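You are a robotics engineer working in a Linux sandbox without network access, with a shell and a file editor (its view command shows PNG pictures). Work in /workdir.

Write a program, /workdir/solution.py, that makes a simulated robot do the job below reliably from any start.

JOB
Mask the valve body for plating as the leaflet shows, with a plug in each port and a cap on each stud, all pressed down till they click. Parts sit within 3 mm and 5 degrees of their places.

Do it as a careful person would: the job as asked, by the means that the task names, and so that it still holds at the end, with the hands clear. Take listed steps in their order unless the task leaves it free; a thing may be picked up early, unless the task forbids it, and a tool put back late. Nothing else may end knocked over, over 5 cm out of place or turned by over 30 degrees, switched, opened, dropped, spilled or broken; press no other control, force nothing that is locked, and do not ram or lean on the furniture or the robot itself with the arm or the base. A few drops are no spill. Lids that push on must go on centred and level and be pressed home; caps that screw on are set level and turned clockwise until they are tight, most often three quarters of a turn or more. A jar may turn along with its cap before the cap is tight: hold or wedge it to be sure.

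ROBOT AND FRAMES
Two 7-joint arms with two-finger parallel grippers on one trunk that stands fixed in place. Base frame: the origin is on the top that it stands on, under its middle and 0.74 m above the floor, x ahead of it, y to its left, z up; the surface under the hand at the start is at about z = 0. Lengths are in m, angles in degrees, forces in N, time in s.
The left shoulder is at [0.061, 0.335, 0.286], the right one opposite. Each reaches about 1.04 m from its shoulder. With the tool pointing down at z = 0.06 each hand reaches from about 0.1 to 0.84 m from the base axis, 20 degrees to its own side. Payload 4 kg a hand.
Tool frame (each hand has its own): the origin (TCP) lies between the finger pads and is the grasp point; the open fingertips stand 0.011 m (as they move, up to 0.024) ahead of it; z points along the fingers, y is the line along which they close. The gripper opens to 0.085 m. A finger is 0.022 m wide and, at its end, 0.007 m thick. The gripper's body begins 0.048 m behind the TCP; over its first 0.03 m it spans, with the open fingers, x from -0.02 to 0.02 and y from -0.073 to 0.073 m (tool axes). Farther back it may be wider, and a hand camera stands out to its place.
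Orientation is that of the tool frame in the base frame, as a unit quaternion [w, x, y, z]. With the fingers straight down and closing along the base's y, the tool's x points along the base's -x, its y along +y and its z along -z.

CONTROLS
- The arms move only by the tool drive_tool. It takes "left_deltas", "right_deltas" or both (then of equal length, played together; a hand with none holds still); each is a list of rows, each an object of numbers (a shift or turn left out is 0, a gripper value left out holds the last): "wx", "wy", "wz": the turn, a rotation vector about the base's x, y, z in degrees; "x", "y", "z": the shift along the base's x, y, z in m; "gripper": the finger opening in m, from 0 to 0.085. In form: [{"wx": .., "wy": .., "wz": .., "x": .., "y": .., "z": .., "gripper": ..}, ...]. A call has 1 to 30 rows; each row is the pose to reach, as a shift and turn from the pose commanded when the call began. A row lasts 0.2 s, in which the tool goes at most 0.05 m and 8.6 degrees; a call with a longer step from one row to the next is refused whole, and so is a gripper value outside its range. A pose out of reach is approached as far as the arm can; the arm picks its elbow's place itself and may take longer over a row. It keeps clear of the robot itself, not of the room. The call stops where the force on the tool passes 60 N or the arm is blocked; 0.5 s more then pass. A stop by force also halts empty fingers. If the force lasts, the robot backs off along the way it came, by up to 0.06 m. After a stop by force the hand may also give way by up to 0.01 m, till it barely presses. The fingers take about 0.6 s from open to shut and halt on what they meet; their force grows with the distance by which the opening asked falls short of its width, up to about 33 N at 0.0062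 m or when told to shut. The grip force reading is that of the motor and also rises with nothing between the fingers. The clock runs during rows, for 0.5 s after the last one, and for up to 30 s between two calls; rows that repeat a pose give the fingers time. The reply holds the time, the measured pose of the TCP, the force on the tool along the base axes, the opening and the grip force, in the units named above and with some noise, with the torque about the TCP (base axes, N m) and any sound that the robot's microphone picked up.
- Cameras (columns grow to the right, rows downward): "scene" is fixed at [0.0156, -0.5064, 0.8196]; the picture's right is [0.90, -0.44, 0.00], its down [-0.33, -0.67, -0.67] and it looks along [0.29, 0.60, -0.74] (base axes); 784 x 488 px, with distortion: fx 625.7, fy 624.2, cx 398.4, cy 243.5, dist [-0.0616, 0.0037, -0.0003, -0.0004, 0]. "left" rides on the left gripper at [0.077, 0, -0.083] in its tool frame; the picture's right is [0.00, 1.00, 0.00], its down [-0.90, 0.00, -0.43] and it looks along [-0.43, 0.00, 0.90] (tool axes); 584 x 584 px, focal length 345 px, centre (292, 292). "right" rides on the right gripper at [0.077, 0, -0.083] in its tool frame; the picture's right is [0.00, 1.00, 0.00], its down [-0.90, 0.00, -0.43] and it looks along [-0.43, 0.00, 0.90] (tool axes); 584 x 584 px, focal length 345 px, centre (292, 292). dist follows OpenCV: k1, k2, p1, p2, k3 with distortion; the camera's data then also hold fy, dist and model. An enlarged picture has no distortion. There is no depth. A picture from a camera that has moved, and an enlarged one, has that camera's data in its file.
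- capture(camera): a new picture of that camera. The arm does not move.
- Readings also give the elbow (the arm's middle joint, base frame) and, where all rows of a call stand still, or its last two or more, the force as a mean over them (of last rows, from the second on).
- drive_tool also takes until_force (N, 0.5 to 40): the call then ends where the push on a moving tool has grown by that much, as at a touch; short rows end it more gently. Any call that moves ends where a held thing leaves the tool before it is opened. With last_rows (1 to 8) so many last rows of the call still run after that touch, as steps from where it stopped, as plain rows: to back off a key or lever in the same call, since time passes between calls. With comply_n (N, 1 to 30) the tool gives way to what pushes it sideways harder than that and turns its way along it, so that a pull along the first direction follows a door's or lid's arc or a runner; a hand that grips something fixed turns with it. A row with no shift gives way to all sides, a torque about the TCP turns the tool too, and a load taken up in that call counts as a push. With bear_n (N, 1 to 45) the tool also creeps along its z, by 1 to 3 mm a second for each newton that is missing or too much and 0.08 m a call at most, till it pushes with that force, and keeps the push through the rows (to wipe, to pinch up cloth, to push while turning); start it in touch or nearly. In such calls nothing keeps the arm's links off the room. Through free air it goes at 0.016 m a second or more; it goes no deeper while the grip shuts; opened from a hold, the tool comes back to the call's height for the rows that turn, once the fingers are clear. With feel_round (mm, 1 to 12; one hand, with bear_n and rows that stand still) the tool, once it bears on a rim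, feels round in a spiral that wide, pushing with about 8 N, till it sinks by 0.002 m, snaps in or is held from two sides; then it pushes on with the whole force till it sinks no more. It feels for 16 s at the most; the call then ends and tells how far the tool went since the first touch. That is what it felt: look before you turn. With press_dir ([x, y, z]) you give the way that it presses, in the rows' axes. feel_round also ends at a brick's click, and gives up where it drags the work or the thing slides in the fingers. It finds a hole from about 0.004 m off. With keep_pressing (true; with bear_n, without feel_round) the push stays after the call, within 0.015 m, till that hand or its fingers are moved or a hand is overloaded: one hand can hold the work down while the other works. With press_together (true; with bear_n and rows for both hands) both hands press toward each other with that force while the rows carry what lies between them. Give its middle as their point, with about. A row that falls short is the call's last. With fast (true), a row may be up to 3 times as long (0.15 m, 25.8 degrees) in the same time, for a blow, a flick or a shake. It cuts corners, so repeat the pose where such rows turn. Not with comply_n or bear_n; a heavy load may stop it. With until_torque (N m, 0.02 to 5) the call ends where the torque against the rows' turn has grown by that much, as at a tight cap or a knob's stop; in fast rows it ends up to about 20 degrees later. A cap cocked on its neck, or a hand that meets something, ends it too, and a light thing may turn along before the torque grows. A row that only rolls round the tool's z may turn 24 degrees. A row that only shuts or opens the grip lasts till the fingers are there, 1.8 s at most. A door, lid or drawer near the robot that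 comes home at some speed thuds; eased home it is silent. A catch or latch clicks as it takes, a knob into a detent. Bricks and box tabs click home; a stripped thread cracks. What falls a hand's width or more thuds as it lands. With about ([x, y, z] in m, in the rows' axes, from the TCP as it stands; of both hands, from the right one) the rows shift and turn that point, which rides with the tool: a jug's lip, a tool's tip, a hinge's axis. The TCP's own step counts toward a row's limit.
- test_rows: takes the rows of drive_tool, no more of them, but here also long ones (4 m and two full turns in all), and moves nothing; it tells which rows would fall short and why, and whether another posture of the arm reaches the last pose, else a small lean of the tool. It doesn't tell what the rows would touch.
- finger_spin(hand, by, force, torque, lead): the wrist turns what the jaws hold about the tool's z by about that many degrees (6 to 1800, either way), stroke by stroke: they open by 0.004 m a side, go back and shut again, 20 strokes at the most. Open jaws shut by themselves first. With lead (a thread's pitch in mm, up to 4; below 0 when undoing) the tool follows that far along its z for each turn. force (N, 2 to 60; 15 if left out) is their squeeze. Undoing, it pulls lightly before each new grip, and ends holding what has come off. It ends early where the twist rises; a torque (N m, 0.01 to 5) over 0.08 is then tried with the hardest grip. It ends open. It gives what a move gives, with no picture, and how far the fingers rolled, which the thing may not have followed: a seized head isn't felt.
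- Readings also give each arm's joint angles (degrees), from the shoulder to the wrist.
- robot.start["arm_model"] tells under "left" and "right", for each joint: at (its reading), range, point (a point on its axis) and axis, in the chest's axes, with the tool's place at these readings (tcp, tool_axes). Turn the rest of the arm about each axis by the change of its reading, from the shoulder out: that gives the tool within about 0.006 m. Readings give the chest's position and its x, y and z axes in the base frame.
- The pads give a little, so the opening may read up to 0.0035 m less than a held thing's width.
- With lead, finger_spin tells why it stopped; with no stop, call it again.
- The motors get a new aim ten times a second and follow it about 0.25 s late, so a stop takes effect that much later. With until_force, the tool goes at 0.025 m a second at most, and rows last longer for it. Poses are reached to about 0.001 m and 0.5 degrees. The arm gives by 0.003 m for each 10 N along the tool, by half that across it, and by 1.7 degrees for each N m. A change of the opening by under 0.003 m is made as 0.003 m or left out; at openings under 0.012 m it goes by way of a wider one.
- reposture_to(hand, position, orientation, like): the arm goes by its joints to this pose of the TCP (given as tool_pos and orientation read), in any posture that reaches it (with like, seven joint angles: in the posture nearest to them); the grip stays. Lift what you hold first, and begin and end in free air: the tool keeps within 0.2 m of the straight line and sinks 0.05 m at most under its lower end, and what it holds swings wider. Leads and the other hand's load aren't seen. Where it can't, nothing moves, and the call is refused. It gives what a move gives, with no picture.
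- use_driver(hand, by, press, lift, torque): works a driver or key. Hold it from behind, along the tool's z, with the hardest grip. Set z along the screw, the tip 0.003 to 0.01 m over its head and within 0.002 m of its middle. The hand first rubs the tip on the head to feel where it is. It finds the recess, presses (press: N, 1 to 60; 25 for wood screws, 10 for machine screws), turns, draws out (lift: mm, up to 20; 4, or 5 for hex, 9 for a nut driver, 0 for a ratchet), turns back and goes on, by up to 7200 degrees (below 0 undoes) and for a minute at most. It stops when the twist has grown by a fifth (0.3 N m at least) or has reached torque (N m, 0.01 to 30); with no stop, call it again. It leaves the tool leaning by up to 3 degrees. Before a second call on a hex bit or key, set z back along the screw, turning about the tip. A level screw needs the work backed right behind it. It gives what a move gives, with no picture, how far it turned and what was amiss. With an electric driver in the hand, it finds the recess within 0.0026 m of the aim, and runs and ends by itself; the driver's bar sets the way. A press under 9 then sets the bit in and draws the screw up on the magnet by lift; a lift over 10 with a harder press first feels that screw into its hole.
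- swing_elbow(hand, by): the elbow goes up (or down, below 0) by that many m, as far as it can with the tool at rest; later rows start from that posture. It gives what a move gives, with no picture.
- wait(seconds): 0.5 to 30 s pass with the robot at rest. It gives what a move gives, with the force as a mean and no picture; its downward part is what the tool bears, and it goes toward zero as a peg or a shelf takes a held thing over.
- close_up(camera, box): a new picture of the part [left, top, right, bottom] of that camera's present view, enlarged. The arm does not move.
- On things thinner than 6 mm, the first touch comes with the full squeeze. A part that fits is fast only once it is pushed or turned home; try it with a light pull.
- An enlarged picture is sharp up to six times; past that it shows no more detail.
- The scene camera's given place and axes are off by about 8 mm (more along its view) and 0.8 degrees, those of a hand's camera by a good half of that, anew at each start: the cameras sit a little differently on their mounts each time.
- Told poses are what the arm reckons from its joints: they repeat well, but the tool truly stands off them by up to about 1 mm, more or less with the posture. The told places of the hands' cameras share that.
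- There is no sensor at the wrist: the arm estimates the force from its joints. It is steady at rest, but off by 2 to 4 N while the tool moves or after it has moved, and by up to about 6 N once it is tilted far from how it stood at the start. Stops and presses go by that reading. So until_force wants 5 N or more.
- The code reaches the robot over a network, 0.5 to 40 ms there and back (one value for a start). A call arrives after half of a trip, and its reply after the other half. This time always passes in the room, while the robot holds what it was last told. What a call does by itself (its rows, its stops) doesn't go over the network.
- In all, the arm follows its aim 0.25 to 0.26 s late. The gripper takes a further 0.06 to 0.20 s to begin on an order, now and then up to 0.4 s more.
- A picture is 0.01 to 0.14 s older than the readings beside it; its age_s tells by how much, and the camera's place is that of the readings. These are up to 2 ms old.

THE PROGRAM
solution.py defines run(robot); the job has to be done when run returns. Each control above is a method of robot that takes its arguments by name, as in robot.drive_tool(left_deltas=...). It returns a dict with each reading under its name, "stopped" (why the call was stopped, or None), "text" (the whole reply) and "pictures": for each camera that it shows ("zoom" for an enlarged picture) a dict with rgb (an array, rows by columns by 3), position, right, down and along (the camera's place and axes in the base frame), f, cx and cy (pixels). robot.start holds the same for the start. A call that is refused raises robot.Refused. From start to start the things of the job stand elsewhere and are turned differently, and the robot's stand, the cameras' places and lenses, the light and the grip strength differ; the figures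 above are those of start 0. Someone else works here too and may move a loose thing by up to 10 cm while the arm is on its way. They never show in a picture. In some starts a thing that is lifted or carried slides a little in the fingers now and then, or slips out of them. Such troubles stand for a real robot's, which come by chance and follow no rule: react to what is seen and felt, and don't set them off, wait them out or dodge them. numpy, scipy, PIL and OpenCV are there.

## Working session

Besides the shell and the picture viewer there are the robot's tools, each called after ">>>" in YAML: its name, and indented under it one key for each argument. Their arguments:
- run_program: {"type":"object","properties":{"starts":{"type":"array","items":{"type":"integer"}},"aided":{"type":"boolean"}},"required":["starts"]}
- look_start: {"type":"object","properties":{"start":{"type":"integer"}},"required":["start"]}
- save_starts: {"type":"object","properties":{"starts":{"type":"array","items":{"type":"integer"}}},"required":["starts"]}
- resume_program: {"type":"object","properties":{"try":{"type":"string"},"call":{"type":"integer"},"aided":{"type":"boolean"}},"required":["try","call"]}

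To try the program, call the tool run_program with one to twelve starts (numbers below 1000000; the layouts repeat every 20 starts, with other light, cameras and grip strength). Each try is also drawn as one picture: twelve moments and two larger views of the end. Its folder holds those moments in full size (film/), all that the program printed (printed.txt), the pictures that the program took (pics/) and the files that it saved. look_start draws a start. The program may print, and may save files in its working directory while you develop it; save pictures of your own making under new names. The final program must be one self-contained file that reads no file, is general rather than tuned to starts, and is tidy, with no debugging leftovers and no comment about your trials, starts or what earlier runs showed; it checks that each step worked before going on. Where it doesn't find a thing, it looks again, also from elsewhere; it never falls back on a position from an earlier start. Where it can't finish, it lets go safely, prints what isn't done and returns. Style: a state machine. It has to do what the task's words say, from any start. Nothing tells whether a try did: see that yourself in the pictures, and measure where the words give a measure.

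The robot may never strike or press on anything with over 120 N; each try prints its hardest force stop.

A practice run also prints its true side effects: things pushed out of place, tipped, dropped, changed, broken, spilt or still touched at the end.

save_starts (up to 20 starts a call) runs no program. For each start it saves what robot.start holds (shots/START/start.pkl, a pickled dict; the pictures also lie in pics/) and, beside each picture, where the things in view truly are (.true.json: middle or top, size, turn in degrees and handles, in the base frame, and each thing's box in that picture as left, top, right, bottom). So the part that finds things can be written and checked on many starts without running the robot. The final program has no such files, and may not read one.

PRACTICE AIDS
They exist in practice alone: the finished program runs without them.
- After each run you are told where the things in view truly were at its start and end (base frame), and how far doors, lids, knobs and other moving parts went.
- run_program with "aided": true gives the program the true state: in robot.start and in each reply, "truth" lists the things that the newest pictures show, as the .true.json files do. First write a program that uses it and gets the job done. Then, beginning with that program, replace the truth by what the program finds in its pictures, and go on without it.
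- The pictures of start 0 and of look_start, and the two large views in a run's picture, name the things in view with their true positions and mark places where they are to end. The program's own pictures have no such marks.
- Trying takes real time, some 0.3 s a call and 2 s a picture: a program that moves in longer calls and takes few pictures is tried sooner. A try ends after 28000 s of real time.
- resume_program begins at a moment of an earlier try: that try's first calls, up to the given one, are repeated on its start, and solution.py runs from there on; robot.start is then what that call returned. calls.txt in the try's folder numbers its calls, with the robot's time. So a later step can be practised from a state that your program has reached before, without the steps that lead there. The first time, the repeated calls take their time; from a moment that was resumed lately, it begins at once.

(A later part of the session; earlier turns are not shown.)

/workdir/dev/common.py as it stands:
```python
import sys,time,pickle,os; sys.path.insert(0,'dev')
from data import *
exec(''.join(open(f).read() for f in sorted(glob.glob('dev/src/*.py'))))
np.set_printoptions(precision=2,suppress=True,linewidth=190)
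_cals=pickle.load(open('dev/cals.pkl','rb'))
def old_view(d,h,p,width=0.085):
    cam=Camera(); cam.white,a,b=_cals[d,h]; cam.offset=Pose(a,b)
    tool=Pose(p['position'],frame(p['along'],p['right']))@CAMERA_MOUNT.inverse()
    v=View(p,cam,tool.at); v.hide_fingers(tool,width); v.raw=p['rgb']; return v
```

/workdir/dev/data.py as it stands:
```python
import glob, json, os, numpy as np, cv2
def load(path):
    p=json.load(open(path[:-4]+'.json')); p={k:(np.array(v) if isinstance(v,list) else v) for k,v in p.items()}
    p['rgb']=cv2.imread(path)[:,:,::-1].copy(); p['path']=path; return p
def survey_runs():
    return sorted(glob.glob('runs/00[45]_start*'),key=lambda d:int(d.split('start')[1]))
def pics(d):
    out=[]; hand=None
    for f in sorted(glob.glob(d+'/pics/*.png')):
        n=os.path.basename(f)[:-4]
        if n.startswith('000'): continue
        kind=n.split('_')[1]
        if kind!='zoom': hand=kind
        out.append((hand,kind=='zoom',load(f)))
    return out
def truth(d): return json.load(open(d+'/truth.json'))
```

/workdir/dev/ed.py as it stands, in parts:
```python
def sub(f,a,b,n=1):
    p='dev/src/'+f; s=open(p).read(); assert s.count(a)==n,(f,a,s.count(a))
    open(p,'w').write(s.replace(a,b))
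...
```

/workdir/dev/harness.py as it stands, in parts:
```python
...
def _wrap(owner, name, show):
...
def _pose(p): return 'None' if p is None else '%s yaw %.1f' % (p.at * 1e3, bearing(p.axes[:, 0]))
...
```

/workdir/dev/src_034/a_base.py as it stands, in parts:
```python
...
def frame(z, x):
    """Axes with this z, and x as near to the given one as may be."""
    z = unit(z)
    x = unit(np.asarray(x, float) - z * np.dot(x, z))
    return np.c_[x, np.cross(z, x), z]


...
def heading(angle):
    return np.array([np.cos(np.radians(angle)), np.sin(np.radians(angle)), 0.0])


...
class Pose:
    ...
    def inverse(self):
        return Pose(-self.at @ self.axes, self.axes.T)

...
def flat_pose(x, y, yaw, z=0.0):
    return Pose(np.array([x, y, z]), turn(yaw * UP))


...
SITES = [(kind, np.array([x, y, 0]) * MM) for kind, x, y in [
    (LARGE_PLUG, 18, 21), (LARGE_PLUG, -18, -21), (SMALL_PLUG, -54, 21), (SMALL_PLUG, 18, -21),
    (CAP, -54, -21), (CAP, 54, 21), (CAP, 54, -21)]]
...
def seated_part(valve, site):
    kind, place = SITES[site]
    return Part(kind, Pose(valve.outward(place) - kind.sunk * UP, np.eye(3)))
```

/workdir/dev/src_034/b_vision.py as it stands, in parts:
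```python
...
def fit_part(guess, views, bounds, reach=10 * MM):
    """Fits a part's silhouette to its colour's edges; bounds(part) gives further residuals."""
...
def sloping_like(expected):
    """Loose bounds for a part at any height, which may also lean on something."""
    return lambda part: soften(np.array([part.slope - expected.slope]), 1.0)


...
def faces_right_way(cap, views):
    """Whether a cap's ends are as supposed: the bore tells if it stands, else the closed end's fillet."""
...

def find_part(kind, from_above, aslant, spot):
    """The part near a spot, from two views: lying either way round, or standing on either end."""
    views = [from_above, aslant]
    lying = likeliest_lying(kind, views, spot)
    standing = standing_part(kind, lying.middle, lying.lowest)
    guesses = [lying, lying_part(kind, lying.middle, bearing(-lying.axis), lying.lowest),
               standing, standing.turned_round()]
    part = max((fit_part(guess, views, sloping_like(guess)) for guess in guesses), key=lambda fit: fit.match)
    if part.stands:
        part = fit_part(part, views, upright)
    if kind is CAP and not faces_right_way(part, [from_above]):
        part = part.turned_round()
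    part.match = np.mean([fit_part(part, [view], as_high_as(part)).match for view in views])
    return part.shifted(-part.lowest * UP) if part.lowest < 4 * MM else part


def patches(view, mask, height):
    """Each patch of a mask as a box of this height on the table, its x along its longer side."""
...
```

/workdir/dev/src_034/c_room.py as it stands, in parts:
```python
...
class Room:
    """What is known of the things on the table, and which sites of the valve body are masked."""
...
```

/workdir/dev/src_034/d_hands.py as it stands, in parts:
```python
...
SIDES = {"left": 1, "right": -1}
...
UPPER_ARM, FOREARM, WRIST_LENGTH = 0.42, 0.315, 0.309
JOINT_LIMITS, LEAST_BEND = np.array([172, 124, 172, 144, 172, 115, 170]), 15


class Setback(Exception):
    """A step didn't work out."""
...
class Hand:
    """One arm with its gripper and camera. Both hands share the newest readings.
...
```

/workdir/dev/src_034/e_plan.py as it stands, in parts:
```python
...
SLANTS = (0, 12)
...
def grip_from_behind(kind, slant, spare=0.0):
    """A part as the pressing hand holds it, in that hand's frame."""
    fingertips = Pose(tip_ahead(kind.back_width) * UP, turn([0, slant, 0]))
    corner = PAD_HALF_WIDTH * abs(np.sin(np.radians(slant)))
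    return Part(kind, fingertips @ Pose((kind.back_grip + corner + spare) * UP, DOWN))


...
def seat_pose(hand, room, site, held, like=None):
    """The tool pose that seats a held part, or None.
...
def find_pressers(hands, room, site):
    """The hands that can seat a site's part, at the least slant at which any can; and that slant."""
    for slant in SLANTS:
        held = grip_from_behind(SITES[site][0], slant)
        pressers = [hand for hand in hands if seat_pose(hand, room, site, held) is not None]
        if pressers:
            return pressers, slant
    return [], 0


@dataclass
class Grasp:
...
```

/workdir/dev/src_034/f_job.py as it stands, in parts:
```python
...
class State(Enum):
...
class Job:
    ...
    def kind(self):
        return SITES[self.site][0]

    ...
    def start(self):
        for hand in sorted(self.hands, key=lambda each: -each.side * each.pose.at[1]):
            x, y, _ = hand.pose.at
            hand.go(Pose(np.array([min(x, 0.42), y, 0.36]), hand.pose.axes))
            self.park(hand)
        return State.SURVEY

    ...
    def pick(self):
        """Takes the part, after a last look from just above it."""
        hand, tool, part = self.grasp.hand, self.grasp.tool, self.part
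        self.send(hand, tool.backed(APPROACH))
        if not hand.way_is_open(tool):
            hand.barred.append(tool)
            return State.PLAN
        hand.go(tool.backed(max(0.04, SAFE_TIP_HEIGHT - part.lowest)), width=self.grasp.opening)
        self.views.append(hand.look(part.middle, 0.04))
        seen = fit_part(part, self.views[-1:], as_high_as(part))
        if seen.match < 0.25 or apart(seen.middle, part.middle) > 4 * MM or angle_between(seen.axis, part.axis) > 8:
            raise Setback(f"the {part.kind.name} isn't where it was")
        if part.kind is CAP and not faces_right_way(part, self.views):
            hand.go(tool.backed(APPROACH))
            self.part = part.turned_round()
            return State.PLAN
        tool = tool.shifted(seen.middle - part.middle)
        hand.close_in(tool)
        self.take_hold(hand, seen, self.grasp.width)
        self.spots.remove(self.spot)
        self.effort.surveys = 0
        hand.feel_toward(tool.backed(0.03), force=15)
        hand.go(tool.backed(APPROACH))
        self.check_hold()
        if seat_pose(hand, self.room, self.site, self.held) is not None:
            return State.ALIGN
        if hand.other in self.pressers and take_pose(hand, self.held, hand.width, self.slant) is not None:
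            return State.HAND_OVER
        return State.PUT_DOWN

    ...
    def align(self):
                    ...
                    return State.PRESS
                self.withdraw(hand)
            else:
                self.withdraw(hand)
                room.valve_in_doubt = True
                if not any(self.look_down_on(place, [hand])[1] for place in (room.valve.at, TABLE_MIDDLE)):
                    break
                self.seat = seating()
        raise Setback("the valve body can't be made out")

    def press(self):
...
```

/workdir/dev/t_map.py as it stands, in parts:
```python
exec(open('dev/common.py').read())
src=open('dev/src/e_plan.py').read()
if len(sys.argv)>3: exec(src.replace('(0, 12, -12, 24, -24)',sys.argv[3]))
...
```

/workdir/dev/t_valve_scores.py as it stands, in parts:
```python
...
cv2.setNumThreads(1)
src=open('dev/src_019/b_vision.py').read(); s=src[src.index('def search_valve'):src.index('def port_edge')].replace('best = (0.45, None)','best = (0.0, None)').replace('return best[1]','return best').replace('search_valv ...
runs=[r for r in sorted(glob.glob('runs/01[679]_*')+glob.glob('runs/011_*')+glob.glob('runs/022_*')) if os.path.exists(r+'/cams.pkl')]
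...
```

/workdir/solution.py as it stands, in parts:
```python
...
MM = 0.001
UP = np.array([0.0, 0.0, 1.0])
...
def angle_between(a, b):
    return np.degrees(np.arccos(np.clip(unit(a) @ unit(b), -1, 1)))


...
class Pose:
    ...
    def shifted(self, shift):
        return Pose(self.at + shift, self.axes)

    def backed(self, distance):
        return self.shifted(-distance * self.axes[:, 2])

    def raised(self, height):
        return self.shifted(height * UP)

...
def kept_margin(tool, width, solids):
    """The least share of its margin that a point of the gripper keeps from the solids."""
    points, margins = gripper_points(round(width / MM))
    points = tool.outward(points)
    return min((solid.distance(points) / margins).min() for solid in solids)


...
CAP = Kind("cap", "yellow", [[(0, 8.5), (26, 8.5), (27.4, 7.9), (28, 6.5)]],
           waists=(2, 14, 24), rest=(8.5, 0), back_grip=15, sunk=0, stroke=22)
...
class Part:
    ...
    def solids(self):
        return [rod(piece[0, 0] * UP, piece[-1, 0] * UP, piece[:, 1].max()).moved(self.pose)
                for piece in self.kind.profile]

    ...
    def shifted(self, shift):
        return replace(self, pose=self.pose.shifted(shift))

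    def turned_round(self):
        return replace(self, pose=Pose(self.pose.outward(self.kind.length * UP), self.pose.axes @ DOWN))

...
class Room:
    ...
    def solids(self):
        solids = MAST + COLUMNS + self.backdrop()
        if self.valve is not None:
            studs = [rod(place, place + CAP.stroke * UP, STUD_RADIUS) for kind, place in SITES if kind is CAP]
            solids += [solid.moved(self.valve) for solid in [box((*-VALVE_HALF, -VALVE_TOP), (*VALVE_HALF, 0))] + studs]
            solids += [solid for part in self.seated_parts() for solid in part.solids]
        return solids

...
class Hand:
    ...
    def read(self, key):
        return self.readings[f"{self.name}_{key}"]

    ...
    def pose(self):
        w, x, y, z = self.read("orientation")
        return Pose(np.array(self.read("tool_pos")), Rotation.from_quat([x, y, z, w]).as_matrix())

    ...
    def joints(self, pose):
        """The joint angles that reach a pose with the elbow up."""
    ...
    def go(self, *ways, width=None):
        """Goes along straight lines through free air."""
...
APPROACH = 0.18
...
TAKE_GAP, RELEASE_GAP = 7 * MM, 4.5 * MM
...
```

```bash
cd /workdir && cat dev/harness.py dev/more_log.py dev/ed.py; sed -n 325,360p runs/034_start243/calls.txt | cut -c1-200
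```

```text
# ================= development harness =================
import pickle, time
np.set_printoptions(precision=2, suppress=True, linewidth=200)
_log = None; _depth = 0
def P(*a): print(*a, file=_log, flush=True)
class Spy:
    def __init__(s, robot): s.r, s.start, s.Refused, s.calls, s.n = robot, robot.start, robot.Refused, [], 0
    def __getattr__(s, name):
        f = getattr(s.r, name)
        def call(**k):
            s.n += 1
            if s.n > 1700 or time.time() - T0 > 4800: raise RuntimeError('harness cap')
            try: reply = f(**k)
            except s.Refused as e:
                s.calls.append((name, k, str(e))); P('   #%d REFUSED' % s.n, name, e); raise
            slim = {a: b for a, b in reply.items() if a != 'pictures'}
            slim['pictures'] = {c: {a: b for a, b in p.items() if a != 'rgb'} for c, p in (reply.get('pictures') or {}).items()}
            s.calls.append((name, k, slim))
            text = reply['text']
            odd = [l[:110] for l in text.split('\n') if l and not l.startswith(('left_', 'right_', 't:', 'chest', 'left joints', 'right joints', 'stopped in'))]
            if name in ('drive_tool', 'reposture_to'):
                h = k.get('hand') or [a for a in k if a.endswith('_deltas')][0].split('_')[0]
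                opts = {a: b for a, b in k.items() if a in ('until_force', 'bear_n', 'feel_round')}
                P('   #%d %s %s t%.0f' % (s.n, name[:5], h[0], reply['t']), np.array(reply[h + '_tool_pos']) * 1e3, 'F', reply[h + '_force'], 'w%.1f' % (reply[h + '_gripper_width'] * 1e3), opts or '', (reply['stopped'] or '')[:75], odd or '', 'q', np.int32(reply[h + '_joint angles']) if name[0] == 'r' else '')
            elif name == 'test_rows' and 'every row is in reach' not in text: P('   #%d TEST' % s.n, text[:500])
            elif name != 'test_rows': P('   #%d %s %s' % (s.n, name, k['camera']))
            return reply
        return call
def _wrap(owner, name, show):
    f = owner[name] if isinstance(owner, dict) else getattr(owner, name)
    def g(*a, **k):
        global _depth
        t = time.process_time(); quiet = name == 'faces_right_way'; _depth += quiet; r = f(*a, **k); _depth -= quiet
        if not _depth: P('  ', name, show(r, *a), '(%.1fs)' % (time.process_time() - t))
        return r
    if isinstance(owner, dict): owner[name] = g
    else: setattr(owner, name, g)
def _pose(p): return 'None' if p is None else '%s yaw %.1f' % (p.at * 1e3, bearing(p.axes[:, 0]))
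def _part(p): return '%s m%.2f mid %s axis %s low %.1f' % (p.kind.name, p.match, p.middle * 1e3, p.axis, p.lowest * 1e3)
def _grasp(g, part, *a):
    if g is None: return 'None'
    h = part.moved(g.tool.inverse()); return '%s cost %.1f w%.0f open%.0f lean %.0f mid %s axis %s' % (g.hand.name, g.cost, g.width * 1e3, g.opening * 1e3, angle_between(g.tool.axes[:, 2], -UP), h.middle * 1e3, h.axis)
def instrument():
    G = globals()
    _wrap(G, 'search_valve', lambda r, *a: _pose(r))
    _wrap(G, 'fit_valve', lambda r, *a: '%s %s' % (_pose(r[0]), r[1]))
    _wrap(G, 'calibrate_camera', lambda r, c, s: '%s err %.2f off %s' % (_pose(r[0]), r[1] * 1e3, c.offset.at * 1e3))
    _wrap(G, 'fit_part', lambda r, g, *a: '%s d %s' % (_part(r), (r.middle - g.middle) * 1e3))
    _wrap(G, 'find_part', lambda r, *a: _part(r))
    _wrap(G, 'best_grasp', _grasp)
    _wrap(G, 'find_leaflet', lambda r, *a: r and '%s half %s' % (r.pose.outward(r.half * [-1, 0, -1]), r.half))
    _wrap(G, 'find_rectifier', lambda r, *a: r and r[0].pose.outward(r[0].half * [-1, 1, 1]))
    _wrap(G, 'stands_in_site', lambda r, *a: r)
    _wrap(G, 'covered', lambda r, v, p, s: (s, r and round(float(r), 2)))
    _wrap(G, 'faces_right_way', lambda r, *a: r)
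    _wrap(Job, 'measure_held', lambda r, j, *a: 'HELD front %s axis %s m%.2f' % (j.held.pose.at * 1e3, j.held.axis, j.held.match))
    def state(name):
        f = getattr(Job, name)
        def g(job):
            P('==', name.upper(), 'site', len(job.room.filled), job.hand.name, 'call', job.hands[0].robot.n, 'real %.0f' % (time.time() - T0))
            try: r = f(job)
            except Exception as e: P('!! SETBACK', name, type(e).__name__, e); (type(e) is Setback or P(__import__('traceback').format_exc())); raise
            if name == 'survey': P('   spots', [(s.kind.name, np.round(s.place[:2], 3).tolist()) for s in job.spots])
            if name == 'align' and job.seat is not None: P('   seat', _pose(job.seat))
            return r
        setattr(Job, name, g)
    for s in State:
        if s is not State.END: state(s.name.lower())
T0 = time.time()
def run(robot):
    global _log
    _log = open('log.txt', 'w'); instrument(); spy = Spy(robot)
    job = Job(spy)
    try: job.run()
    except Exception:
        import traceback; P(traceback.format_exc()); print(traceback.format_exc()[-600:])
    finally:
        pickle.dump(({a: b for a, b in robot.start.items() if a != 'pictures'}, spy.calls), open('calls.pkl', 'wb'))
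        pickle.dump({h.name: (h.camera.white, h.camera.offset.at, h.camera.offset.axes) for h in job.hands}, open('cams.pkl', 'wb'))
        if job.room.valve is not None: P('VALVE', _pose(job.room.valve), 'filled', job.room.filled)
        P('real %.0f cpu %.0f' % (time.time() - T0, time.process_time()))

_instrument = instrument
def instrument():
    _instrument(); G = globals()
    _wrap(G, 'find_pressers', lambda r, hands, room, site: '%s slant %s valve %s filled %s barred %s' % ([h.name for h in r[0]], r[1], _pose(room.valve), room.filled, {h.name: [_pose(b) for b in h.barred] for h in hands}))
def sub(f,a,b,n=1):
    p='dev/src/'+f; s=open(p).read(); assert s.count(a)==n,(f,a,s.count(a))
    open(p,'w').write(s.replace(a,b))
def between(f,a,b,new):
    p='dev/src/'+f; s=open(p).read(); i=s.index(a); j=s.index(b,i) if b else len(s)
    open(p,'w').write(s[:i]+new+s[j:])
325 609.6 s reposture_to
326 609.6 s close_up
327 614.8 s reposture_to
328 619.2 s reposture_to
329 619.2 s test_rows
330 620.5 s drive_tool
331 620.5 s close_up
332 623.4 s drive_tool
333 625.5 s drive_tool
334 626.6 s drive_tool
335 628.5 s drive_tool
336 630.0 s drive_tool
337 633.6 s reposture_to
338 637.8 s reposture_to
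339 642.1 s reposture_to
340 643.3 s drive_tool
341 645.0 s reposture_to
342 647.4 s reposture_to
343 649.9 s reposture_to
344 652.0 s drive_tool
345 652.0 s close_up
346 652.0 s close_up
347 653.6 s drive_tool
348 655.7 s drive_tool
349 657.1 s drive_tool
350 658.6 s drive_tool
351 659.7 s drive_tool
352 659.7 s close_up
353 659.8 s close_up
354 659.8 s test_rows
355 661.2 s drive_tool
356 663.9 s reposture_to
357 666.1 s reposture_to
358 672.0 s reposture_to
359 673.4 s drive_tool
360 673.4 s close_up
```

```bash
cd /workdir && python3 - <<'EOF'
exec(open('dev/ed.py').read())
sub('b_vision.py','''def find_part(kind, from_above, aslant, spot):''','''def settled(part):
    """A part that seems to be all but on the table is on it."""
    return part.shifted(-part.lowest * UP) if part.lowest < 4 * MM else part


def find_part(kind, from_above, aslant, spot):''')
sub('b_vision.py','''    return part.shifted(-part.lowest * UP) if part.lowest < 4 * MM else part


def patches(''','''    return settled(part)


def revised(part, views):
    """The part anew, if with the last and nearest view it proves to lie higher, lower or reversed; else None."""
    freed = settled(fit_part(part, views[-1:], sloping_like(part)))
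    if abs(freed.lowest - part.lowest) > 3 * MM and freed.match > part.match + 0.12:
        return freed
    return part.turned_round() if part.kind is CAP and not faces_right_way(part, views) else None


def patches(''')
sub('f_job.py','''        if part.kind is CAP and not faces_right_way(part, self.views):
            hand.go(tool.backed(APPROACH))
            self.part = part.turned_round()
            return State.PLAN
''','''        otherwise = revised(seen, self.views)
        if otherwise is not None:
            hand.go(tool.backed(APPROACH))
            self.part = otherwise
            return State.PLAN
''')
EOF
cat > dev/seat_log.py <<'EOF'

_instrument = instrument
def instrument():
    _instrument(); G = globals()
    def show(r, hand, room, site, held, like=None):
        if r is None: return 'None'
        op = held.kind.back_width + 2 * RELEASE_GAP; solids = room.solids()
        ks = [min(kept_margin(r.raised(h), op, [s]) for h in (0, .025, .05)) for s in solids]
        i = int(np.argmin(ks))
        return '%s %s lean %.1f kept %.2f by solid %d at %s half %s held %s %s barred %d joints %s' % (hand.name, _pose(r), angle_between(r.axes[:, 2], -UP), ks[i], i, solids[i].pose.at * 1e3, solids[i].half * 1e3, held.pose.at * 1e3, held.axis, len(hand.barred), np.int32(hand.joints(r)))
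    _wrap(G, 'seat_pose', show)
EOF
dev/build.sh dev dev/seat_log.py
```

```text
(no output)
```

>>> run_program:
  starts: [243,242]

```text
start 243: the program ran to its end; ended at 844 s after 454 calls; force stops 0; side effects: none; picture: runs/036_start243/film.png
truly, at the start (base frame, m): valve body middle [0.18, -0.081, 0.032], turned 18.0 degrees; large masking plug middle [0.356, -0.098, 0.01], turned 70.0 degrees; large masking plug middle [0.094, 0.093, 0.01], turned -144.0 degrees; small masking plug middle [0.161, 0.076, 0.008], turned -27.0 degrees; small masking plug middle [0.247, 0.192, 0.008], turned -21.0 degrees; masking cap middle [0.355, -0.298, 0.009], turned 7.0 degrees; masking cap middle [0.209, -0.271, 0.009], turned -144.0 degrees; masking cap middle [0.302, 0.01, 0.009], turned -75.0 degrees; masking leaflet middle [0.557, -0.148, 0.133], turned -98.0 degrees; cap board middle [0.28, -0.22, 0.012], turned -90.0 degrees; plug holder middle [0.295, 0.1, 0.011], turned -90.0 degrees; thumb nut middle [0.367, 0.306, 0.026], turned -90.0 degrees; thumb nut middle [0.305, 0.306, 0.026], turned -90.0 degrees; red plug middle [0.37, -0.453, 0.007], turned 90.0 degrees; rod cap middle [0.367, 0.362, 0.028], turned -90.0 degrees; contact disc middle [0.305, 0.362, 0.022], turned -90.0 degrees
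truly, at the end (base frame, m): valve body middle [0.18, -0.081, 0.032], turned 18.0 degrees; large masking plug middle [0.191, -0.055, 0.049], turned 143.0 degrees; large masking plug middle [0.169, -0.106, 0.049], turned -26.0 degrees; small masking plug middle [0.122, -0.078, 0.049], turned 64.0 degrees; small masking plug middle [0.204, -0.095, 0.049], turned 84.0 degrees; masking cap middle [0.238, -0.084, 0.056], turned 87.0 degrees; masking cap middle [0.225, -0.044, 0.056], turned -107.0 degrees; masking cap middle [0.135, -0.118, 0.056], turned -38.0 degrees; cap board middle [0.28, -0.22, 0.012], turned -90.0 degrees; plug holder middle [0.295, 0.1, 0.011], turned -90.0 degrees; masking leaflet middle [0.557, -0.148, 0.133], turned -98.0 degrees; orange plug middle [0.29, -0.483, 0.007], turned 90.0 degrees; black plug middle [0.21, -0.433, 0.007], turned 90.0 degrees; red plug middle [0.37, -0.453, 0.007], turned 90.0 degrees
HAND_OVER: the cap sits too badly in the fingers to be handed over
The valve body is masked.

start 242: the program ran to its end; ended at 976 s after 538 calls; force stops 0; side effects: none; picture: runs/036_start242/film.png
truly, at the start (base frame, m): valve body middle [0.237, -0.123, 0.032], turned -52.0 degrees; large masking plug middle [0.053, -0.142, 0.01], turned -145.0 degrees; large masking plug middle [0.068, 0.135, 0.01], turned -170.0 degrees; small masking plug middle [0.244, 0.114, 0.009], turned -61.0 degrees; small masking plug middle [0.313, 0.154, 0.009], turned -122.0 degrees; masking cap middle [0.347, -0.277, 0.009], turned 22.0 degrees; masking cap middle [0.126, -0.124, 0.009], turned -75.0 degrees; masking cap middle [0.264, -0.327, 0.009], turned -107.0 degrees; masking leaflet middle [0.514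, -0.09, 0.133], turned -99.0 degrees; thumb nut middle [0.317, 0.256, 0.026], turned -90.0 degrees; cap board middle [0.23, -0.27, 0.012], turned -90.0 degrees; rod cap middle [0.317, 0.312, 0.028], turned -90.0 degrees; red plug middle [0.32, -0.503, 0.007], turned 90.0 degrees; thumb nut middle [0.255, 0.256, 0.026], turned -90.0 degrees; plug holder middle [0.245, 0.05, 0.011], turned -90.0 degrees; contact disc middle [0.255, 0.312, 0.022], turned -90.0 degrees
truly, at the end (base frame, m): valve body middle [0.237, -0.123, 0.032], turned -52.0 degrees; large masking plug middle [0.264, -0.125, 0.049], turned 83.0 degrees; large masking plug middle [0.209, -0.122, 0.049], turned 97.0 degrees; small masking plug middle [0.221, -0.068, 0.049], turned 13.0 degrees; small masking plug middle [0.231, -0.15, 0.049], turned 169.0 degrees; masking cap middle [0.286, -0.153, 0.056], turned 112.0 degrees; masking cap middle [0.187, -0.093, 0.056], turned 73.0 degrees; masking cap middle [0.253, -0.179, 0.056], turned -172.0 degrees; cap board middle [0.23, -0.27, 0.012], turned -90.0 degrees; barrel gear wheel middle [0.24, 0.59, 0.065], turned -90.0 degrees; masking leaflet middle [0.514, -0.09, 0.133], turned -99.0 degrees; plug holder middle [0.245, 0.05, 0.011], turned -90.0 degrees; contact rod middle [0.317, 0.424, 0.074], turned -90.0 degrees; spacer middle [0.193, 0.424, 0.026], turned -90.0 degrees; contact disc middle [0.255, 0.424, 0.022], turned -90.0 degrees; black plug middle [0.16, -0.483, 0.007], turned 90.0 degrees
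ALIGN: the right hand was stopped: stopped (right hand): the held thing left the tool; the commanded pose is now the measured one
HAND_OVER: the cap sits too badly in the fingers to be handed over
The valve body is masked.
```

```bash
cd /workdir && cp dev/final_034.py solution.py; for s in 243 242; do echo "#### $s"; f=$(ls runs/036_start$s/log.txt runs/036_start$s/*/log.txt 2>/dev/null | head -1); grep -n "SETBACK\|seat_pose\|== ALIGN\|== PLAN\|== PICK\|== HAND\|== PUT\|HELD\|best_grasp" $f | awk '/site 4/{p=1} p' | cut -c1-260 | grep -v "lean 0.0" | head -70; done
```

```text
#### 243
454:== PLAN site 4 left call 268 real 814
456:   seat_pose None (0.0s)
457:   best_grasp right cost 0.5 w17 open29 lean 0 mid [-12.     0.    18.22] axis [-1.    0.    0.02] (0.2s)
458:== PICK site 4 left call 268 real 814
476:   seat_pose None (0.0s)
477:== HAND_OVER site 4 right call 283 real 844
487:   measure_held HELD front [-0.18  1.05 17.9 ] axis [-1.  0.  0.] m0.68 (0.1s)
497:   measure_held HELD front [ 1.55 -0.93 39.75] axis [-0.02 -0.   -1.  ] m0.80 (0.1s)
501:== ALIGN site 4 left call 303 real 886
502:   seat_pose left [ 131.2  -117.92   81.77] yaw 43.0 lean 1.1 kept 3.77 by solid 2 at [-12.    0.   98.5] half [88.  28.  13.5] held [ 1.55 -0.93 39.75] [-0.02 -0.   -1.  ] barred 0 joints [  80   35    0  103   -1   40 -122] (0.0s)
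509:   measure_held HELD front [ 0.13 -0.58 39.72] axis [ 0.01 -0.   -1.  ] m0.58 (0.1s)
510:   seat_pose left [ 133.95 -117.71   81.71] yaw 43.0 lean 0.9 kept 3.96 by solid 2 at [-12.    0.   98.5] half [88.  28.  13.5] held [ 0.13 -0.58 39.72] [ 0.01 -0.   -1.  ] barred 0 joints [  81   36    0  102    0   42 -124] (0.0s)
543:== PLAN site 5 left call 320 real 940
546:   best_grasp left cost 1.7 w17 open29 lean 12 mid [-11.86   0.    17.45] axis [-0.99  0.   -0.15] (0.2s)
547:== PICK site 5 left call 320 real 940
559:   seat_pose None (0.0s)
560:== HAND_OVER site 5 left call 329 real 961
572:   measure_held HELD front [ 3.47  1.66 19.82] axis [-0.98  0.01 -0.21] m0.66 (0.1s)
573:!! SETBACK hand_over Setback the cap sits too badly in the fingers to be handed over
577:== PUT_DOWN site 5 left call 343 real 1000
606:== PLAN site 5 left call 360 real 1044
609:   best_grasp left cost 0.0 w17 open29 lean 0 mid [-12.     0.    18.23] axis [-1.    0.    0.02] (0.2s)
610:== PICK site 5 left call 360 real 1044
622:   seat_pose None (0.0s)
623:== HAND_OVER site 5 left call 369 real 1060
634:   measure_held HELD front [ 5.3  -0.43 15.86] axis [-1.   -0.01  0.02] m0.68 (0.1s)
643:   measure_held HELD front [ 0.21 -0.38 43.93] axis [ 0.   -0.02 -1.  ] m0.41 (0.1s)
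647:== ALIGN site 5 right call 389 real 1103
648:   seat_pose right [220.49 -42.24  85.92] yaw -143.6 lean 1.0 kept 4.86 by solid 13 at [220.87 -43.34  53.  ] half [ 5. 11.] held [ 0.21 -0.38 43.93] [ 0.   -0.02 -1.  ] barred 0 joints [ 61  24   0 125   1  30 153] (0.0s)
656:   measure_held HELD front [ 1.98  0.2  45.37] axis [-0.02 -0.02 -1.  ] m1.00 (0.1s)
657:   seat_pose right [225.4  -43.03  87.4 ] yaw -143.6 lean 1.6 kept 5.27 by solid 13 at [224.99 -44.07  53.  ] half [ 5. 11.] held [ 1.98  0.2  45.37] [-0.02 -0.02 -1.  ] barred 0 joints [ 61  23   0 126   2  29 152] (0.1s)
692:== PLAN site 6 right call 408 real 1167
695:   best_grasp right cost 0.0 w17 open29 lean 0 mid [-12.    -0.    18.16] axis [-1.    0.    0.02] (0.2s)
696:== PICK site 6 right call 408 real 1167
709:   seat_pose None (0.0s)
710:== HAND_OVER site 6 right call 418 real 1184
721:   measure_held HELD front [-0.11  0.2  18.85] axis [-1.    0.    0.01] m0.82 (0.1s)
730:   measure_held HELD front [ 0.73 -1.23 39.66] axis [-0.03  0.01 -1.  ] m0.73 (0.1s)
734:== ALIGN site 6 left call 438 real 1225
735:   seat_pose left [237.17 -83.    81.67] yaw -179.9 lean 1.7 kept 3.06 by solid 28 at [224.29 -44.18  56.  ] half [ 8.5 14. ] held [ 0.73 -1.23 39.66] [-0.03  0.01 -1.  ] barred 0 joints [ 67  35   0 104   2  40 110] (0.0s)
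743:   measure_held HELD front [-1.01 -0.89 39.77] axis [ 0.03  0.   -1.  ] m1.00 (0.1s)
744:   seat_pose left [236.69 -83.56  81.78] yaw -179.9 lean 1.5 kept 3.09 by solid 28 at [223.86 -44.27  56.  ] half [ 8.5 14. ] held [-1.01 -0.89 39.77] [ 0.03  0.   -1.  ] barred 0 joints [ 65  35   0 102  -1  42 115] (0.0s)
#### 242
530:== PLAN site 4 right call 314 real 901
533:   best_grasp left cost 4.2 w17 open21 lean 12 mid [-11.99   0.1   21.63] axis [-1.    0.01  0.04] (1.1s)
534:== PICK site 4 right call 314 real 903
551:   seat_pose None (0.0s)
552:== HAND_OVER site 4 left call 328 real 937
563:   measure_held HELD front [ 1.66  1.07 22.35] axis [-1.   -0.01  0.01] m0.76 (0.1s)
573:   measure_held HELD front [-0.99 -0.13 38.98] axis [ 0.06  0.01 -1.  ] m0.69 (0.1s)
577:== ALIGN site 4 right call 349 real 990
578:   seat_pose right [186.47 -92.79  80.59] yaw -27.1 lean 3.4 kept 5.24 by solid 12 at [187.39 -93.7   52.62] half [ 5. 11.] held [-0.99 -0.13 38.98] [ 0.06  0.01 -1.  ] barred 0 joints [ 65  20   0 135   7  24 -99] (0.0s)
585:   measure_held HELD front [ 0.01  0.23 38.94] axis [ 0.02  0.01 -1.  ] m1.00 (0.1s)
586:   seat_pose right [186.98 -92.55  80.54] yaw -27.1 lean 1.4 kept 5.06 by solid 12 at [187.49 -93.49  52.62] half [ 5. 11.] held [ 0.01  0.23 38.94] [ 0.02  0.01 -1.  ] barred 0 joints [ 63  20   0 136   3  23 -93] (0.0s)
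619:== PLAN site 5 right call 366 real 1036
622:   best_grasp right cost 8.0 w17 open29 lean 0 mid [12.    0.   18.25] axis [ 1.    0.   -0.01] (2.8s)
623:== PICK site 5 right call 366 real 1039
637:   seat_pose None (0.0s)
638:== PUT_DOWN site 5 right call 377 real 1061
664:== PLAN site 5 right call 391 real 1104
667:   best_grasp right cost 0.0 w17 open29 lean 0 mid [-11.99  -0.    17.95] axis [-1.    0.    0.04] (0.2s)
668:== PICK site 5 right call 391 real 1104
681:   seat_pose None (0.0s)
682:== HAND_OVER site 5 right call 401 real 1122
692:   measure_held HELD front [ 2.97  0.68 18.66] axis [-1.   -0.    0.01] m0.80 (0.1s)
702:   measure_held HELD front [-0.15  0.46 40.83] axis [-0.01 -0.01 -1.  ] m0.86 (0.1s)
706:== ALIGN site 5 left call 421 real 1170
707:   seat_pose left [ 286.8  -152.33   82.44] yaw 146.4 lean 0.6 kept 5.11 by solid 13 at [ 287.28 -152.43   52.62] half [ 5. 11.] held [-0.15  0.46 40.83] [-0.01 -0.01 -1.  ] barred 0 joints [ 64  43   0  86   0  49 148] (0.0s)
715:   measure_held HELD front [ 0.34  0.09 40.84] axis [-0.02 -0.01 -1.  ] m0.99 (0.1s)
716:   seat_pose left [ 285.67 -152.28   82.45] yaw 146.4 lean 1.2 kept 5.32 by solid 13 at [ 286.   -152.66   52.62] half [ 5. 11.] held [ 0.34  0.09 40.84] [-0.02 -0.01 -1.  ] barred 0 joints [ 65  42   0  87   0  48 148] (0.0s)
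754:== PLAN site 6 right call 443 real 1238
757:   best_grasp right cost 2.2 w17 open24 lean 12 mid [-11.99  -0.11  21.89] axis [-1.   -0.01  0.04] (1.2s)
758:== PICK site 6 right call 443 real 1239
766:== PLAN site 6 right call 449 real 1252
769:   best_grasp left cost 2.3 w17 open29 lean 12 mid [-15.83  -0.    16.78] axis [-0.99 -0.   -0.17] (1.3s)
770:== PICK site 6 right call 449 real 1253
788:   seat_pose None (0.0s)
789:== HAND_OVER site 6 left call 464 real 1286
800:   measure_held HELD front [11.01  0.94 18.16] axis [-1.   -0.02 -0.01] m0.67 (0.2s)
801:!! SETBACK hand_over Setback the cap sits too badly in the fingers to be handed over
805:== PUT_DOWN site 6 left call 477 real 1322
834:== PLAN site 6 left call 494 real 1372
837:   best_grasp left cost 0.0 w17 open29 lean 0 mid [-12.     0.    18.34] axis [-1.   -0.    0.01] (0.2s)
838:== PICK site 6 left call 494 real 1372
850:   seat_pose None (0.0s)
851:== HAND_OVER site 6 left call 503 real 1388
862:   measure_held HELD front [ 3.09  0.6  19.07] axis [-1.    0.    0.01] m0.82 (0.1s)
871:   measure_held HELD front [-0.94 -0.11 41.43] axis [ 0.05  0.01 -1.  ] m0.57 (0.1s)
875:== ALIGN site 6 right call 523 real 1433
876:   seat_pose right [ 252.85 -179.76   83.03] yaw 109.0 lean 3.1 kept 3.91 by solid 28 at [ 286.1  -152.91   55.62] half [ 8.5 14. ] held [-0.94 -0.11 41.43] [ 0.05  0.01 -1.  ] barred 0 joints [ 34  17   0 142  -8  19  82] (0.1s)
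883:   measure_held HELD front [ 0.47  0.24 41.64] axis [-0.    0.02 -1.  ] m0.93 (0.1s)
884:   seat_pose right [ 253.11 -179.48   83.24] yaw 109.0 lean 1.0 kept 4.26 by solid 28 at [ 287.03 -152.99   55.62] half [ 8.5 14. ] held [ 0.47  0.24 41.64] [-0.    0.02 -1.  ] barred 0 joints [ 38  17   0 141   1  20  69] (0.0s)
```

```bash
cd /workdir && f=runs/036_start242/log.txt; sed -n 744,802p $f | cut -c1-220; grep -n -B12 -A6 "SETBACK align" $f | cut -c1-200
```

```text
   #442 repos r t819 [ 239.1 -276.6  303.3] F [1.1, -0.8, -0.1] w31.2    q [ -1 -22   0 125 -10  71  64]
   #443 close_up right
   fit_part cap m0.86 mid [ 264.28 -327.68   13.59] axis [ 0.29  0.96 -0.04] low 4.6 d [-0.3  -0.14  5.09] (0.0s)
   fit_part cap m0.86 mid [ 264.26 -327.65   14.74] axis [-0.29 -0.96 -0.  ] low 6.2 d [-0.31 -0.11  6.24] (0.0s)
   fit_part cap m0.65 mid [ 264.67 -327.53   10.53] axis [-0.23 -0.61  0.76] low -5.6 d [ 0.09  0.02 -3.47] (0.1s)
   fit_part cap m0.68 mid [ 264.97 -326.62    9.94] axis [ 0.24  0.64 -0.73] low -5.2 d [ 0.4   0.93 -4.06] (0.0s)
   faces_right_way True (0.0s)
   fit_part cap m0.99 mid [ 264.   -327.73   13.5 ] axis [ 0.29  0.96 -0.05] low 4.4 d [-0.28 -0.05 -0.09] (0.0s)
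   fit_part cap m0.88 mid [ 265.1  -325.92   13.51] axis [ 0.29  0.96 -0.05] low 4.5 d [ 0.82  1.76 -0.08] (0.0s)
   find_part cap m0.94 mid [ 264.28 -327.68   13.59] axis [ 0.29  0.96 -0.04] low 4.6 (0.6s)
== PLAN site 6 right call 443 real 1238
   seat_pose left [ 252.77 -178.46   81.05] yaw 97.0 lean 0.0 kept 5.33 by solid 14 at [ 252.77 -178.46   52.62] half [ 5. 11.] held [ 0.    0.   39.43] [ 0.  0. -1.] barred 0 joints [  69   44    0   83    0   51 -166] 
   seat_pose right [ 252.77 -178.46   81.05] yaw 109.0 lean 0.0 kept 3.72 by solid 28 at [ 286.1  -152.91   55.62] half [ 8.5 14. ] held [ 0.    0.   39.43] [ 0.  0. -1.] barred 0 joints [ 38  18   0 140   0  20  70] (0.
   best_grasp right cost 2.2 w17 open24 lean 12 mid [-11.99  -0.11  21.89] axis [-1.   -0.01  0.04] (1.2s)
== PICK site 6 right call 443 real 1239
   #444 repos r t825 [ 270.5 -314.   256.5] F [-0.3, 0.2, -0.8] w31.2    q [ -8  -7  -2 124  -7  67 -13]
   #445 repos r t830 [ 300.8 -351.8  211.2] F [0.3, 0.8, -0.3] w31.2    q [ -9   7  -1 119  -1  65 -98]
   #447 drive r t832 [ 279.  -344.6  107. ] F [2.1, 0.1, 0.0] w24.4    q 
   #448 close_up right
   fit_part cap m0.82 mid [ 264.47 -329.45   13.4 ] axis [ 0.28  0.96 -0.05] low 4.4 d [ 0.19 -1.77 -0.19] (0.0s)
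   fit_part cap m1.00 mid [ 264.07 -326.87    7.83] axis [ 0.28  0.96 -0.04] low -1.1 d [-0.4   2.58 -5.57] (0.0s)
   #449 drive r t833 [ 301.3 -351.3  211.4] F [1.8, -0.7, 0.3] w24.4    q 
== PLAN site 6 right call 449 real 1252
   seat_pose left [ 252.77 -178.46   81.05] yaw 97.0 lean 0.0 kept 5.33 by solid 14 at [ 252.77 -178.46   52.62] half [ 5. 11.] held [ 0.    0.   39.43] [ 0.  0. -1.] barred 0 joints [  69   44    0   83    0   51 -166] 
   seat_pose right [ 252.77 -178.46   81.05] yaw 109.0 lean 0.0 kept 3.72 by solid 28 at [ 286.1  -152.91   55.62] half [ 8.5 14. ] held [ 0.    0.   39.43] [ 0.  0. -1.] barred 0 joints [ 38  18   0 140   0  20  70] (0.
   best_grasp left cost 2.3 w17 open29 lean 12 mid [-15.83  -0.    16.78] axis [-0.99 -0.   -0.17] (1.3s)
== PICK site 6 right call 449 real 1253
   #450 repos r t838 [ 240.7 -490.4  275.7] F [0.7, 0.0, 0.1] w24.4    q [-36  -2   2 115   2  72 -49]
   #451 repos r t841 [ 180.  -630.   339.9] F [2.4, -0.5, -0.9] w24.4    q [-50   1  19  99   0  79   0]
   #452 repos l t843 [202.2 396.5 306.2] F [1.0, -0.6, -1.6] w25.5    q [-29 -19   0 121  -2  79   6]
   #453 repos l t846 [225.9 163.4 272.5] F [-0.1, -1.1, 0.1] w25.5    q [ 35  -9  -1 122  -6  65 -15]
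   #454 repos l t848 [248.1 -69.4 238. ] F [0.7, -0.9, 0.6] w25.5    q [57 17 -3 99 -6 56  5]
   #455 repos l t851 [ 270.8 -302.3  203.9] F [-0.5, -0.3, -0.3] w25.5    q [67 47 -1 55 -6 68 39]
   #457 drive l t852 [ 265.2 -323.1  106. ] F [0.7, -0.9, 0.0] w28.9    q 
   #458 close_up left
   fit_part cap m1.00 mid [ 264.17 -326.7     8.9 ] axis [ 0.3   0.95 -0.04] low -0.0 d [ 0.1   0.18 -0.08] (0.0s)
   fit_part cap m1.00 mid [ 264.24 -326.49    8.01] axis [ 0.3   0.95 -0.03] low -0.8 d [ 0.07  0.21 -0.88] (0.0s)
   faces_right_way True (0.2s)
   #459 drive l t855 [ 263.1 -332.2   57.7] F [0.1, 0.9, 0.4] w28.9 {'until_force': 10}   q 
   #460 drive l t857 [ 260.1 -338.3   28.3] F [-0.1, -0.7, 0.2] w28.9 {'until_force': 10}   q 
   #461 drive l t858 [ 261.3 -337.5   28.3] F [0.7, -0.5, 0.4] w28.9    q 
   #462 drive l t859 [ 261.3 -337.5   28.2] F [0.7, -0.5, 0.4] w14.0    q 
   #463 drive l t862 [ 263.  -332.7   58.4] F [0.7, 0.3, 0.5] w14.0 {'until_force': 15}   q 
   #464 drive l t863 [ 271.  -301.9  205.1] F [0.6, -1.3, -0.6] w14.0    q 
   seat_pose None (0.0s)
== HAND_OVER site 6 left call 464 real 1286
   #465 repos l t867 [289.4 -93.4 204.9] F [-0.6, -0.9, 1.1] w14.0    q [ 41  19   0 119 -63  35  13]
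   #466 repos l t871 [307.  114.7 204.4] F [0.4, -2.2, 1.1] w13.5    q [-12  32   0 136 -65  70 -27]
   #467 drive l t872 [299.7  60.1 180.5] F [0.0, -1.4, 0.3] w13.5    q 
   #468 repos r t874 [ 233.3 -420.5  341.2] F [-0.6, -1.6, 0.7] w24.4    q [-32 -11   0 110  -2  87 -14]
   #469 repos r t877 [ 287.3 -213.1  341.7] F [0.9, 1.0, 0.2] w24.4    q [  5  -3  -6 104 -12  85 -34]
   #470 repos r t879 [340.5  -4.7 342.6] F [2.0, -1.3, -0.4] w24.4    q [ 33  16  -1  83 -20  82 -33]
   #471 drive r t880 [317.   19.6 253.7] F [0.8, 0.0, -0.5] w31.2    q 
   #472 close_up left
   #473 close_up right
   fit_part cap m0.67 mid [299.01  42.22 175.55] axis [ 0.22 -0.41  0.89] low 159.4 d [ -2.21   3.72 -11.22] (0.1s)
   measure_held HELD front [11.01  0.94 18.16] axis [-1.   -0.02 -0.01] m0.67 (0.2s)
!! SETBACK hand_over Setback the cap sits too badly in the fingers to be handed over
== RECOVER site 6 left call 473 real 1317
310-   #183 drive l t360 [299.4  59.3 180.2] F [0.3, -0.7, 0.1] w31.7    q 
311-   #184 drive l t361 [303.4  95.7 196.4] F [1.0, -2.1, 0.8] w31.7    q 
312-   #185 close_up left
313-   #186 close_up right
314-   fit_part small plug m0.68 mid [299.58  39.68 179.6 ] axis [ 0.2  -0.55  0.81] low 160.9 d [-0.35  0.63 -1.13] (0.1s)
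315-   measure_held HELD front [ 0.04 -0.13 52.09] axis [-0.02  0.01 -1.  ] m0.68 (0.2s)
316-   #188 drive l t362 [311.2 159.3 225.1] F [0.7, -1.3, -0.3] w31.7    q 
317-   #189 repos l t365 [245.6 394.4 282.2] F [0.1, -1.0, 1.2] w31.7    q [-47   5   1 115 -18  87 -29]
318-   #190 repos l t367 [179.6 630.5 340.7] F [-0.1, -0.8, -0.4] w31.7    q [-56   1  12  98   0  79   0]
319-== ALIGN site 2 right call 190 real 597
320-   seat_pose right [221.32 -68.39  79.69] yaw -77.2 lean 1.4 kept 6.32 by solid 20 at [ 209.55 -121.63   56.62] half [ 5.85 12.  ] held [ 0.04 -0.13 52.09] [-0.02  0.01 -1.  ] barred 0 joints [  5
321-   #191 repos r t372 [233.5 -18.8 203.3] F [-0.5, -0.1, -1.0] w0.0  stopped (right hand): the held thing left the tool; the commanded pose is n ['heard: thud', 'stopped (right hand): the held thin
322:!! SETBACK align Setback the right hand was stopped: stopped (right hand): the held thing left the tool; the commanded pose is now the measured one
323-== RECOVER site 2 right call 191 real 604
324-   #193 drive r t373 [231.1 -40.5 269.7] F [0.2, -0.4, -1.3] w0.0    q 
325-== CHOOSE site 2 right call 193 real 606
326-== SURVEY site 2 right call 193 real 606
327-   #194 repos r t380 [317.6 -95.5 307.8] F [0.3, 0.3, -1.6] w0.0    q [ 29   8  -2  99 -12  76  43]
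328-   #195 repos r t386 [ 404.1 -150.1  345.9] F [0.9, -1.0, 0.6] w0.0    q [ 19  24  -3  71  -6 102 156]
```

```bash
cd /workdir && timeout 300 python3 /tmp/a243.py 2>&1 | cut -c1-260
```

```text
right 4 [ 0.18 -0.08  0.04] 0.2351620950146174 [-1.27 -2.61 -5.57]
left 4 [ 0.18 -0.08  0.04] 0.21757361112655516 [-0.15 -0.91  3.77]
left -120:4.21 -108:4.98 -96:2.27 -84:1.58 -72:2.10 -60:1.58 -48:2.27 -36:4.98 -24:5.33 -12:5.33 0:4.71 12:3.96 24:4.00 36:4.12 48:3.88 60:4.21
right -120:4.21 -108:X4.98 -96:2.27 -84:1.58 -72:2.10 -60:1.58 -48:2.27 -36:4.98 -24:5.33 -12:5.33 0:4.71 12:3.96 24:4.00 36:4.12 48:3.88 60:4.21
340 left yaw -17 lean 6.4 [ 129.71 -115.    119.09] held [ 0.84  1.58 44.5 ] [ 0.05 -0.   -1.  ] 0.6871657754010695
340 right yaw -17 lean 6.4 [ 129.71 -115.    119.09] held [ 2.14 -1.24 43.07] [-0.03 -0.01 -1.  ] 0.7582089552238805
346 left yaw -53 lean 0.8 [ 132.31 -114.41  118.19] held [ 1.06 -1.15 44.75] [ 0.05 -0.01 -1.  ] 0.672316384180791
346 right yaw -53 lean 0.8 [ 132.31 -114.41  118.19] held [ 2.12 -1.24 43.07] [-0.03 -0.01 -1.  ] 0.7676470588235295
353 left yaw -85 lean 1.3 [ 133.52 -114.25  118.56] held [ 1.14 -1.15 44.73] [ 0.04 -0.   -1.  ] 0.6467236467236467
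353 right yaw -85 lean 1.3 [ 133.52 -114.25  118.56] held [ 2.23 -1.25 43.01] [-0.04 -0.01 -1.  ] 0.744807121661721
```

```bash
cd /workdir && python3 - <<'EOF'
import pickle,glob
s=pickle.load(open(glob.glob('shots/*/start.pkl')[0],'rb'))
for j in s['arm_model']['right']['joints'] if 'joints' in s['arm_model']['right'] else s['arm_model']['right']: print(j if not isinstance(j,dict) else (j['at'],j['range']))
EOF
python3 - <<'EOF'
import os; os.chdir('/workdir')
exec(open('dev/common.py').read())
L,R=[Hand(None,x,{}) for x in SIDES]
room=Room(); room.valve=flat_pose(.18,-.081,18,.042)
held=grip_from_behind(CAP,0); front=seated_part(room.valve,4).pose.at
pose=Pose(front,frame(UP,heading(-17)))@Pose(held.pose.at,frame(held.axis,[1,0,0])).inverse()
print(R.joints(pose), R.joints(pose.shifted([-.002,0,0])))
EOF
```

```text
at
range
point
axis
slides
tcp
tool_axes
[ 70.51  16.86   0.   143.97   0.    19.17 -87.51] [ 71.    16.81   0.   144.08   0.    19.12 -88.  ]
```

```bash
cd /workdir && python3 - <<'EOF'
import pickle,glob
s=pickle.load(open(glob.glob('shots/*/start.pkl')[0],'rb'))
print(s['arm_model']['right']['range'])
import re
mx=0
for f in glob.glob('runs/0[12]*/calls.pkl')+glob.glob('runs/03*/calls.pkl'):
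    try: st,calls=pickle.load(open(f,'rb'))
    except Exception: continue
    for n,k,r in calls:
        if isinstance(r,dict) and 'left_joint angles' in r:
            mx=max(mx,r['left_joint angles'][3],r['right_joint angles'][3])
print(mx)
EOF
```

```text
[[-175.0, 175.0], [-126.0, 126.0], [-175.0, 175.0], [2.0, 145.0], [-175.0, 175.0], [-117.0, 117.0], [-175.0, 175.0]]
145.3
```

```bash
cd /workdir && python3 - <<'EOF'
exec(open('dev/ed.py').read())
sub('e_plan.py','''    """The hands that can seat a site's part, at the least slant at which any can; and that slant."""
    for slant in SLANTS:
        held = grip_from_behind(SITES[site][0], slant)
        pressers = [hand for hand in hands if seat_pose(hand, room, site, held) is not None]
        if pressers:
            return pressers, slant
''','''    """The hands that can seat a site's part, at the least slant at which any can; and that slant.

    A hand whose elbow is all but folded there has no room to line the part up, and is the last choice.
    """
    for slant in SLANTS:
        seats = [(hand, seat_pose(hand, room, site, grip_from_behind(SITES[site][0], slant))) for hand in hands]
        bends = {hand: hand.joints(seat)[3] for hand, seat in seats if seat is not None}
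        if bends:
            return [hand for hand, bend in bends.items() if bend < EASY_BEND] or list(bends), slant
''')
sub('d_hands.py','''JOINT_LIMITS, LEAST_BEND = np.array([172, 124, 172, 144, 172, 115, 170]), 15
''','''JOINT_LIMITS = np.array([172, 124, 172, 144, 172, 115, 170])
LEAST_BEND, EASY_BEND = 15, 142.5                   # of the elbow
''')
sub('f_job.py','''        raise Setback("the valve body can't be made out")
''','''        raise Setback(f"the {self.kind.name} can't be lined up with its site")
''')
EOF
cat dev/t_seat.py; cat dev/common.py
```

```text
exec(open('dev/capset.py').read().split('def episodes')[0])
import glob
runs={}
for run in sorted(glob.glob('runs/01[13456]_*')): runs[int(run.split('start')[1])%20]=run
rng=np.random.default_rng(0)
for lay in sorted(runs)[int(sys.argv[1])::2]:
    r=Replay(runs[lay]); room=Room(); views=[r.view(n) for n in looks(r.blocks('SURVEY')[0][1])]
    room.leaflet=find_leaflet(views); room.rectifier=find_rectifier(views)
    v=nums([l for l in r.log if l.startswith('VALVE')][0]); hs=list(r.hands(10).values()); out=[]; tmax=0
    for site in range(7):
        room.filled=set(range(site)); kind=SITES[site][0]; res=[]
        for h in hs:
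            ks=[]
            for k in range(6):
                room.valve=flat_pose(v[0]*MM+rng.normal()*.0006,v[1]*MM+rng.normal()*.0006,v[3],VALVE_TOP)
                held=grip_from_behind(kind,rng.uniform(0,6)*MM); held=Part(kind,Pose(held.pose.at+rng.normal(size=3)*[.0015,.0008,0],frame_round(np.r_[rng.normal(size=2)*[.025,.01],-1])))
                t=time.time(); p=seat_pose(h,room,site,held); tmax=max(tmax,time.time()-t)
                ks.append(0 if p is None else min(kept_margin(p.raised(z),kind.back_width+2*RELEASE_GAP,room.solids()) for z in (0,.025,.05)))
            res.append('%.1f'%min(1,min(ks)) if max(ks)>0 else '---')
        out.append('/'.join(res).replace('1.0','ok'))
    print(lay,'  '.join(out),'t%.1f'%tmax,flush=True)
import sys,time,pickle,os; sys.path.insert(0,'dev')
from data import *
exec(''.join(open(f).read() for f in sorted(glob.glob('dev/src/*.py'))))
np.set_printoptions(precision=2,suppress=True,linewidth=190)
_cals=pickle.load(open('dev/cals.pkl','rb'))
def old_view(d,h,p,width=0.085):
    cam=Camera(); cam.white,a,b=_cals[d,h]; cam.offset=Pose(a,b)
    tool=Pose(p['position'],frame(p['along'],p['right']))@CAMERA_MOUNT.inverse()
    v=View(p,cam,tool.at); v.hide_fingers(tool,width); v.raw=p['rgb']; return v
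```

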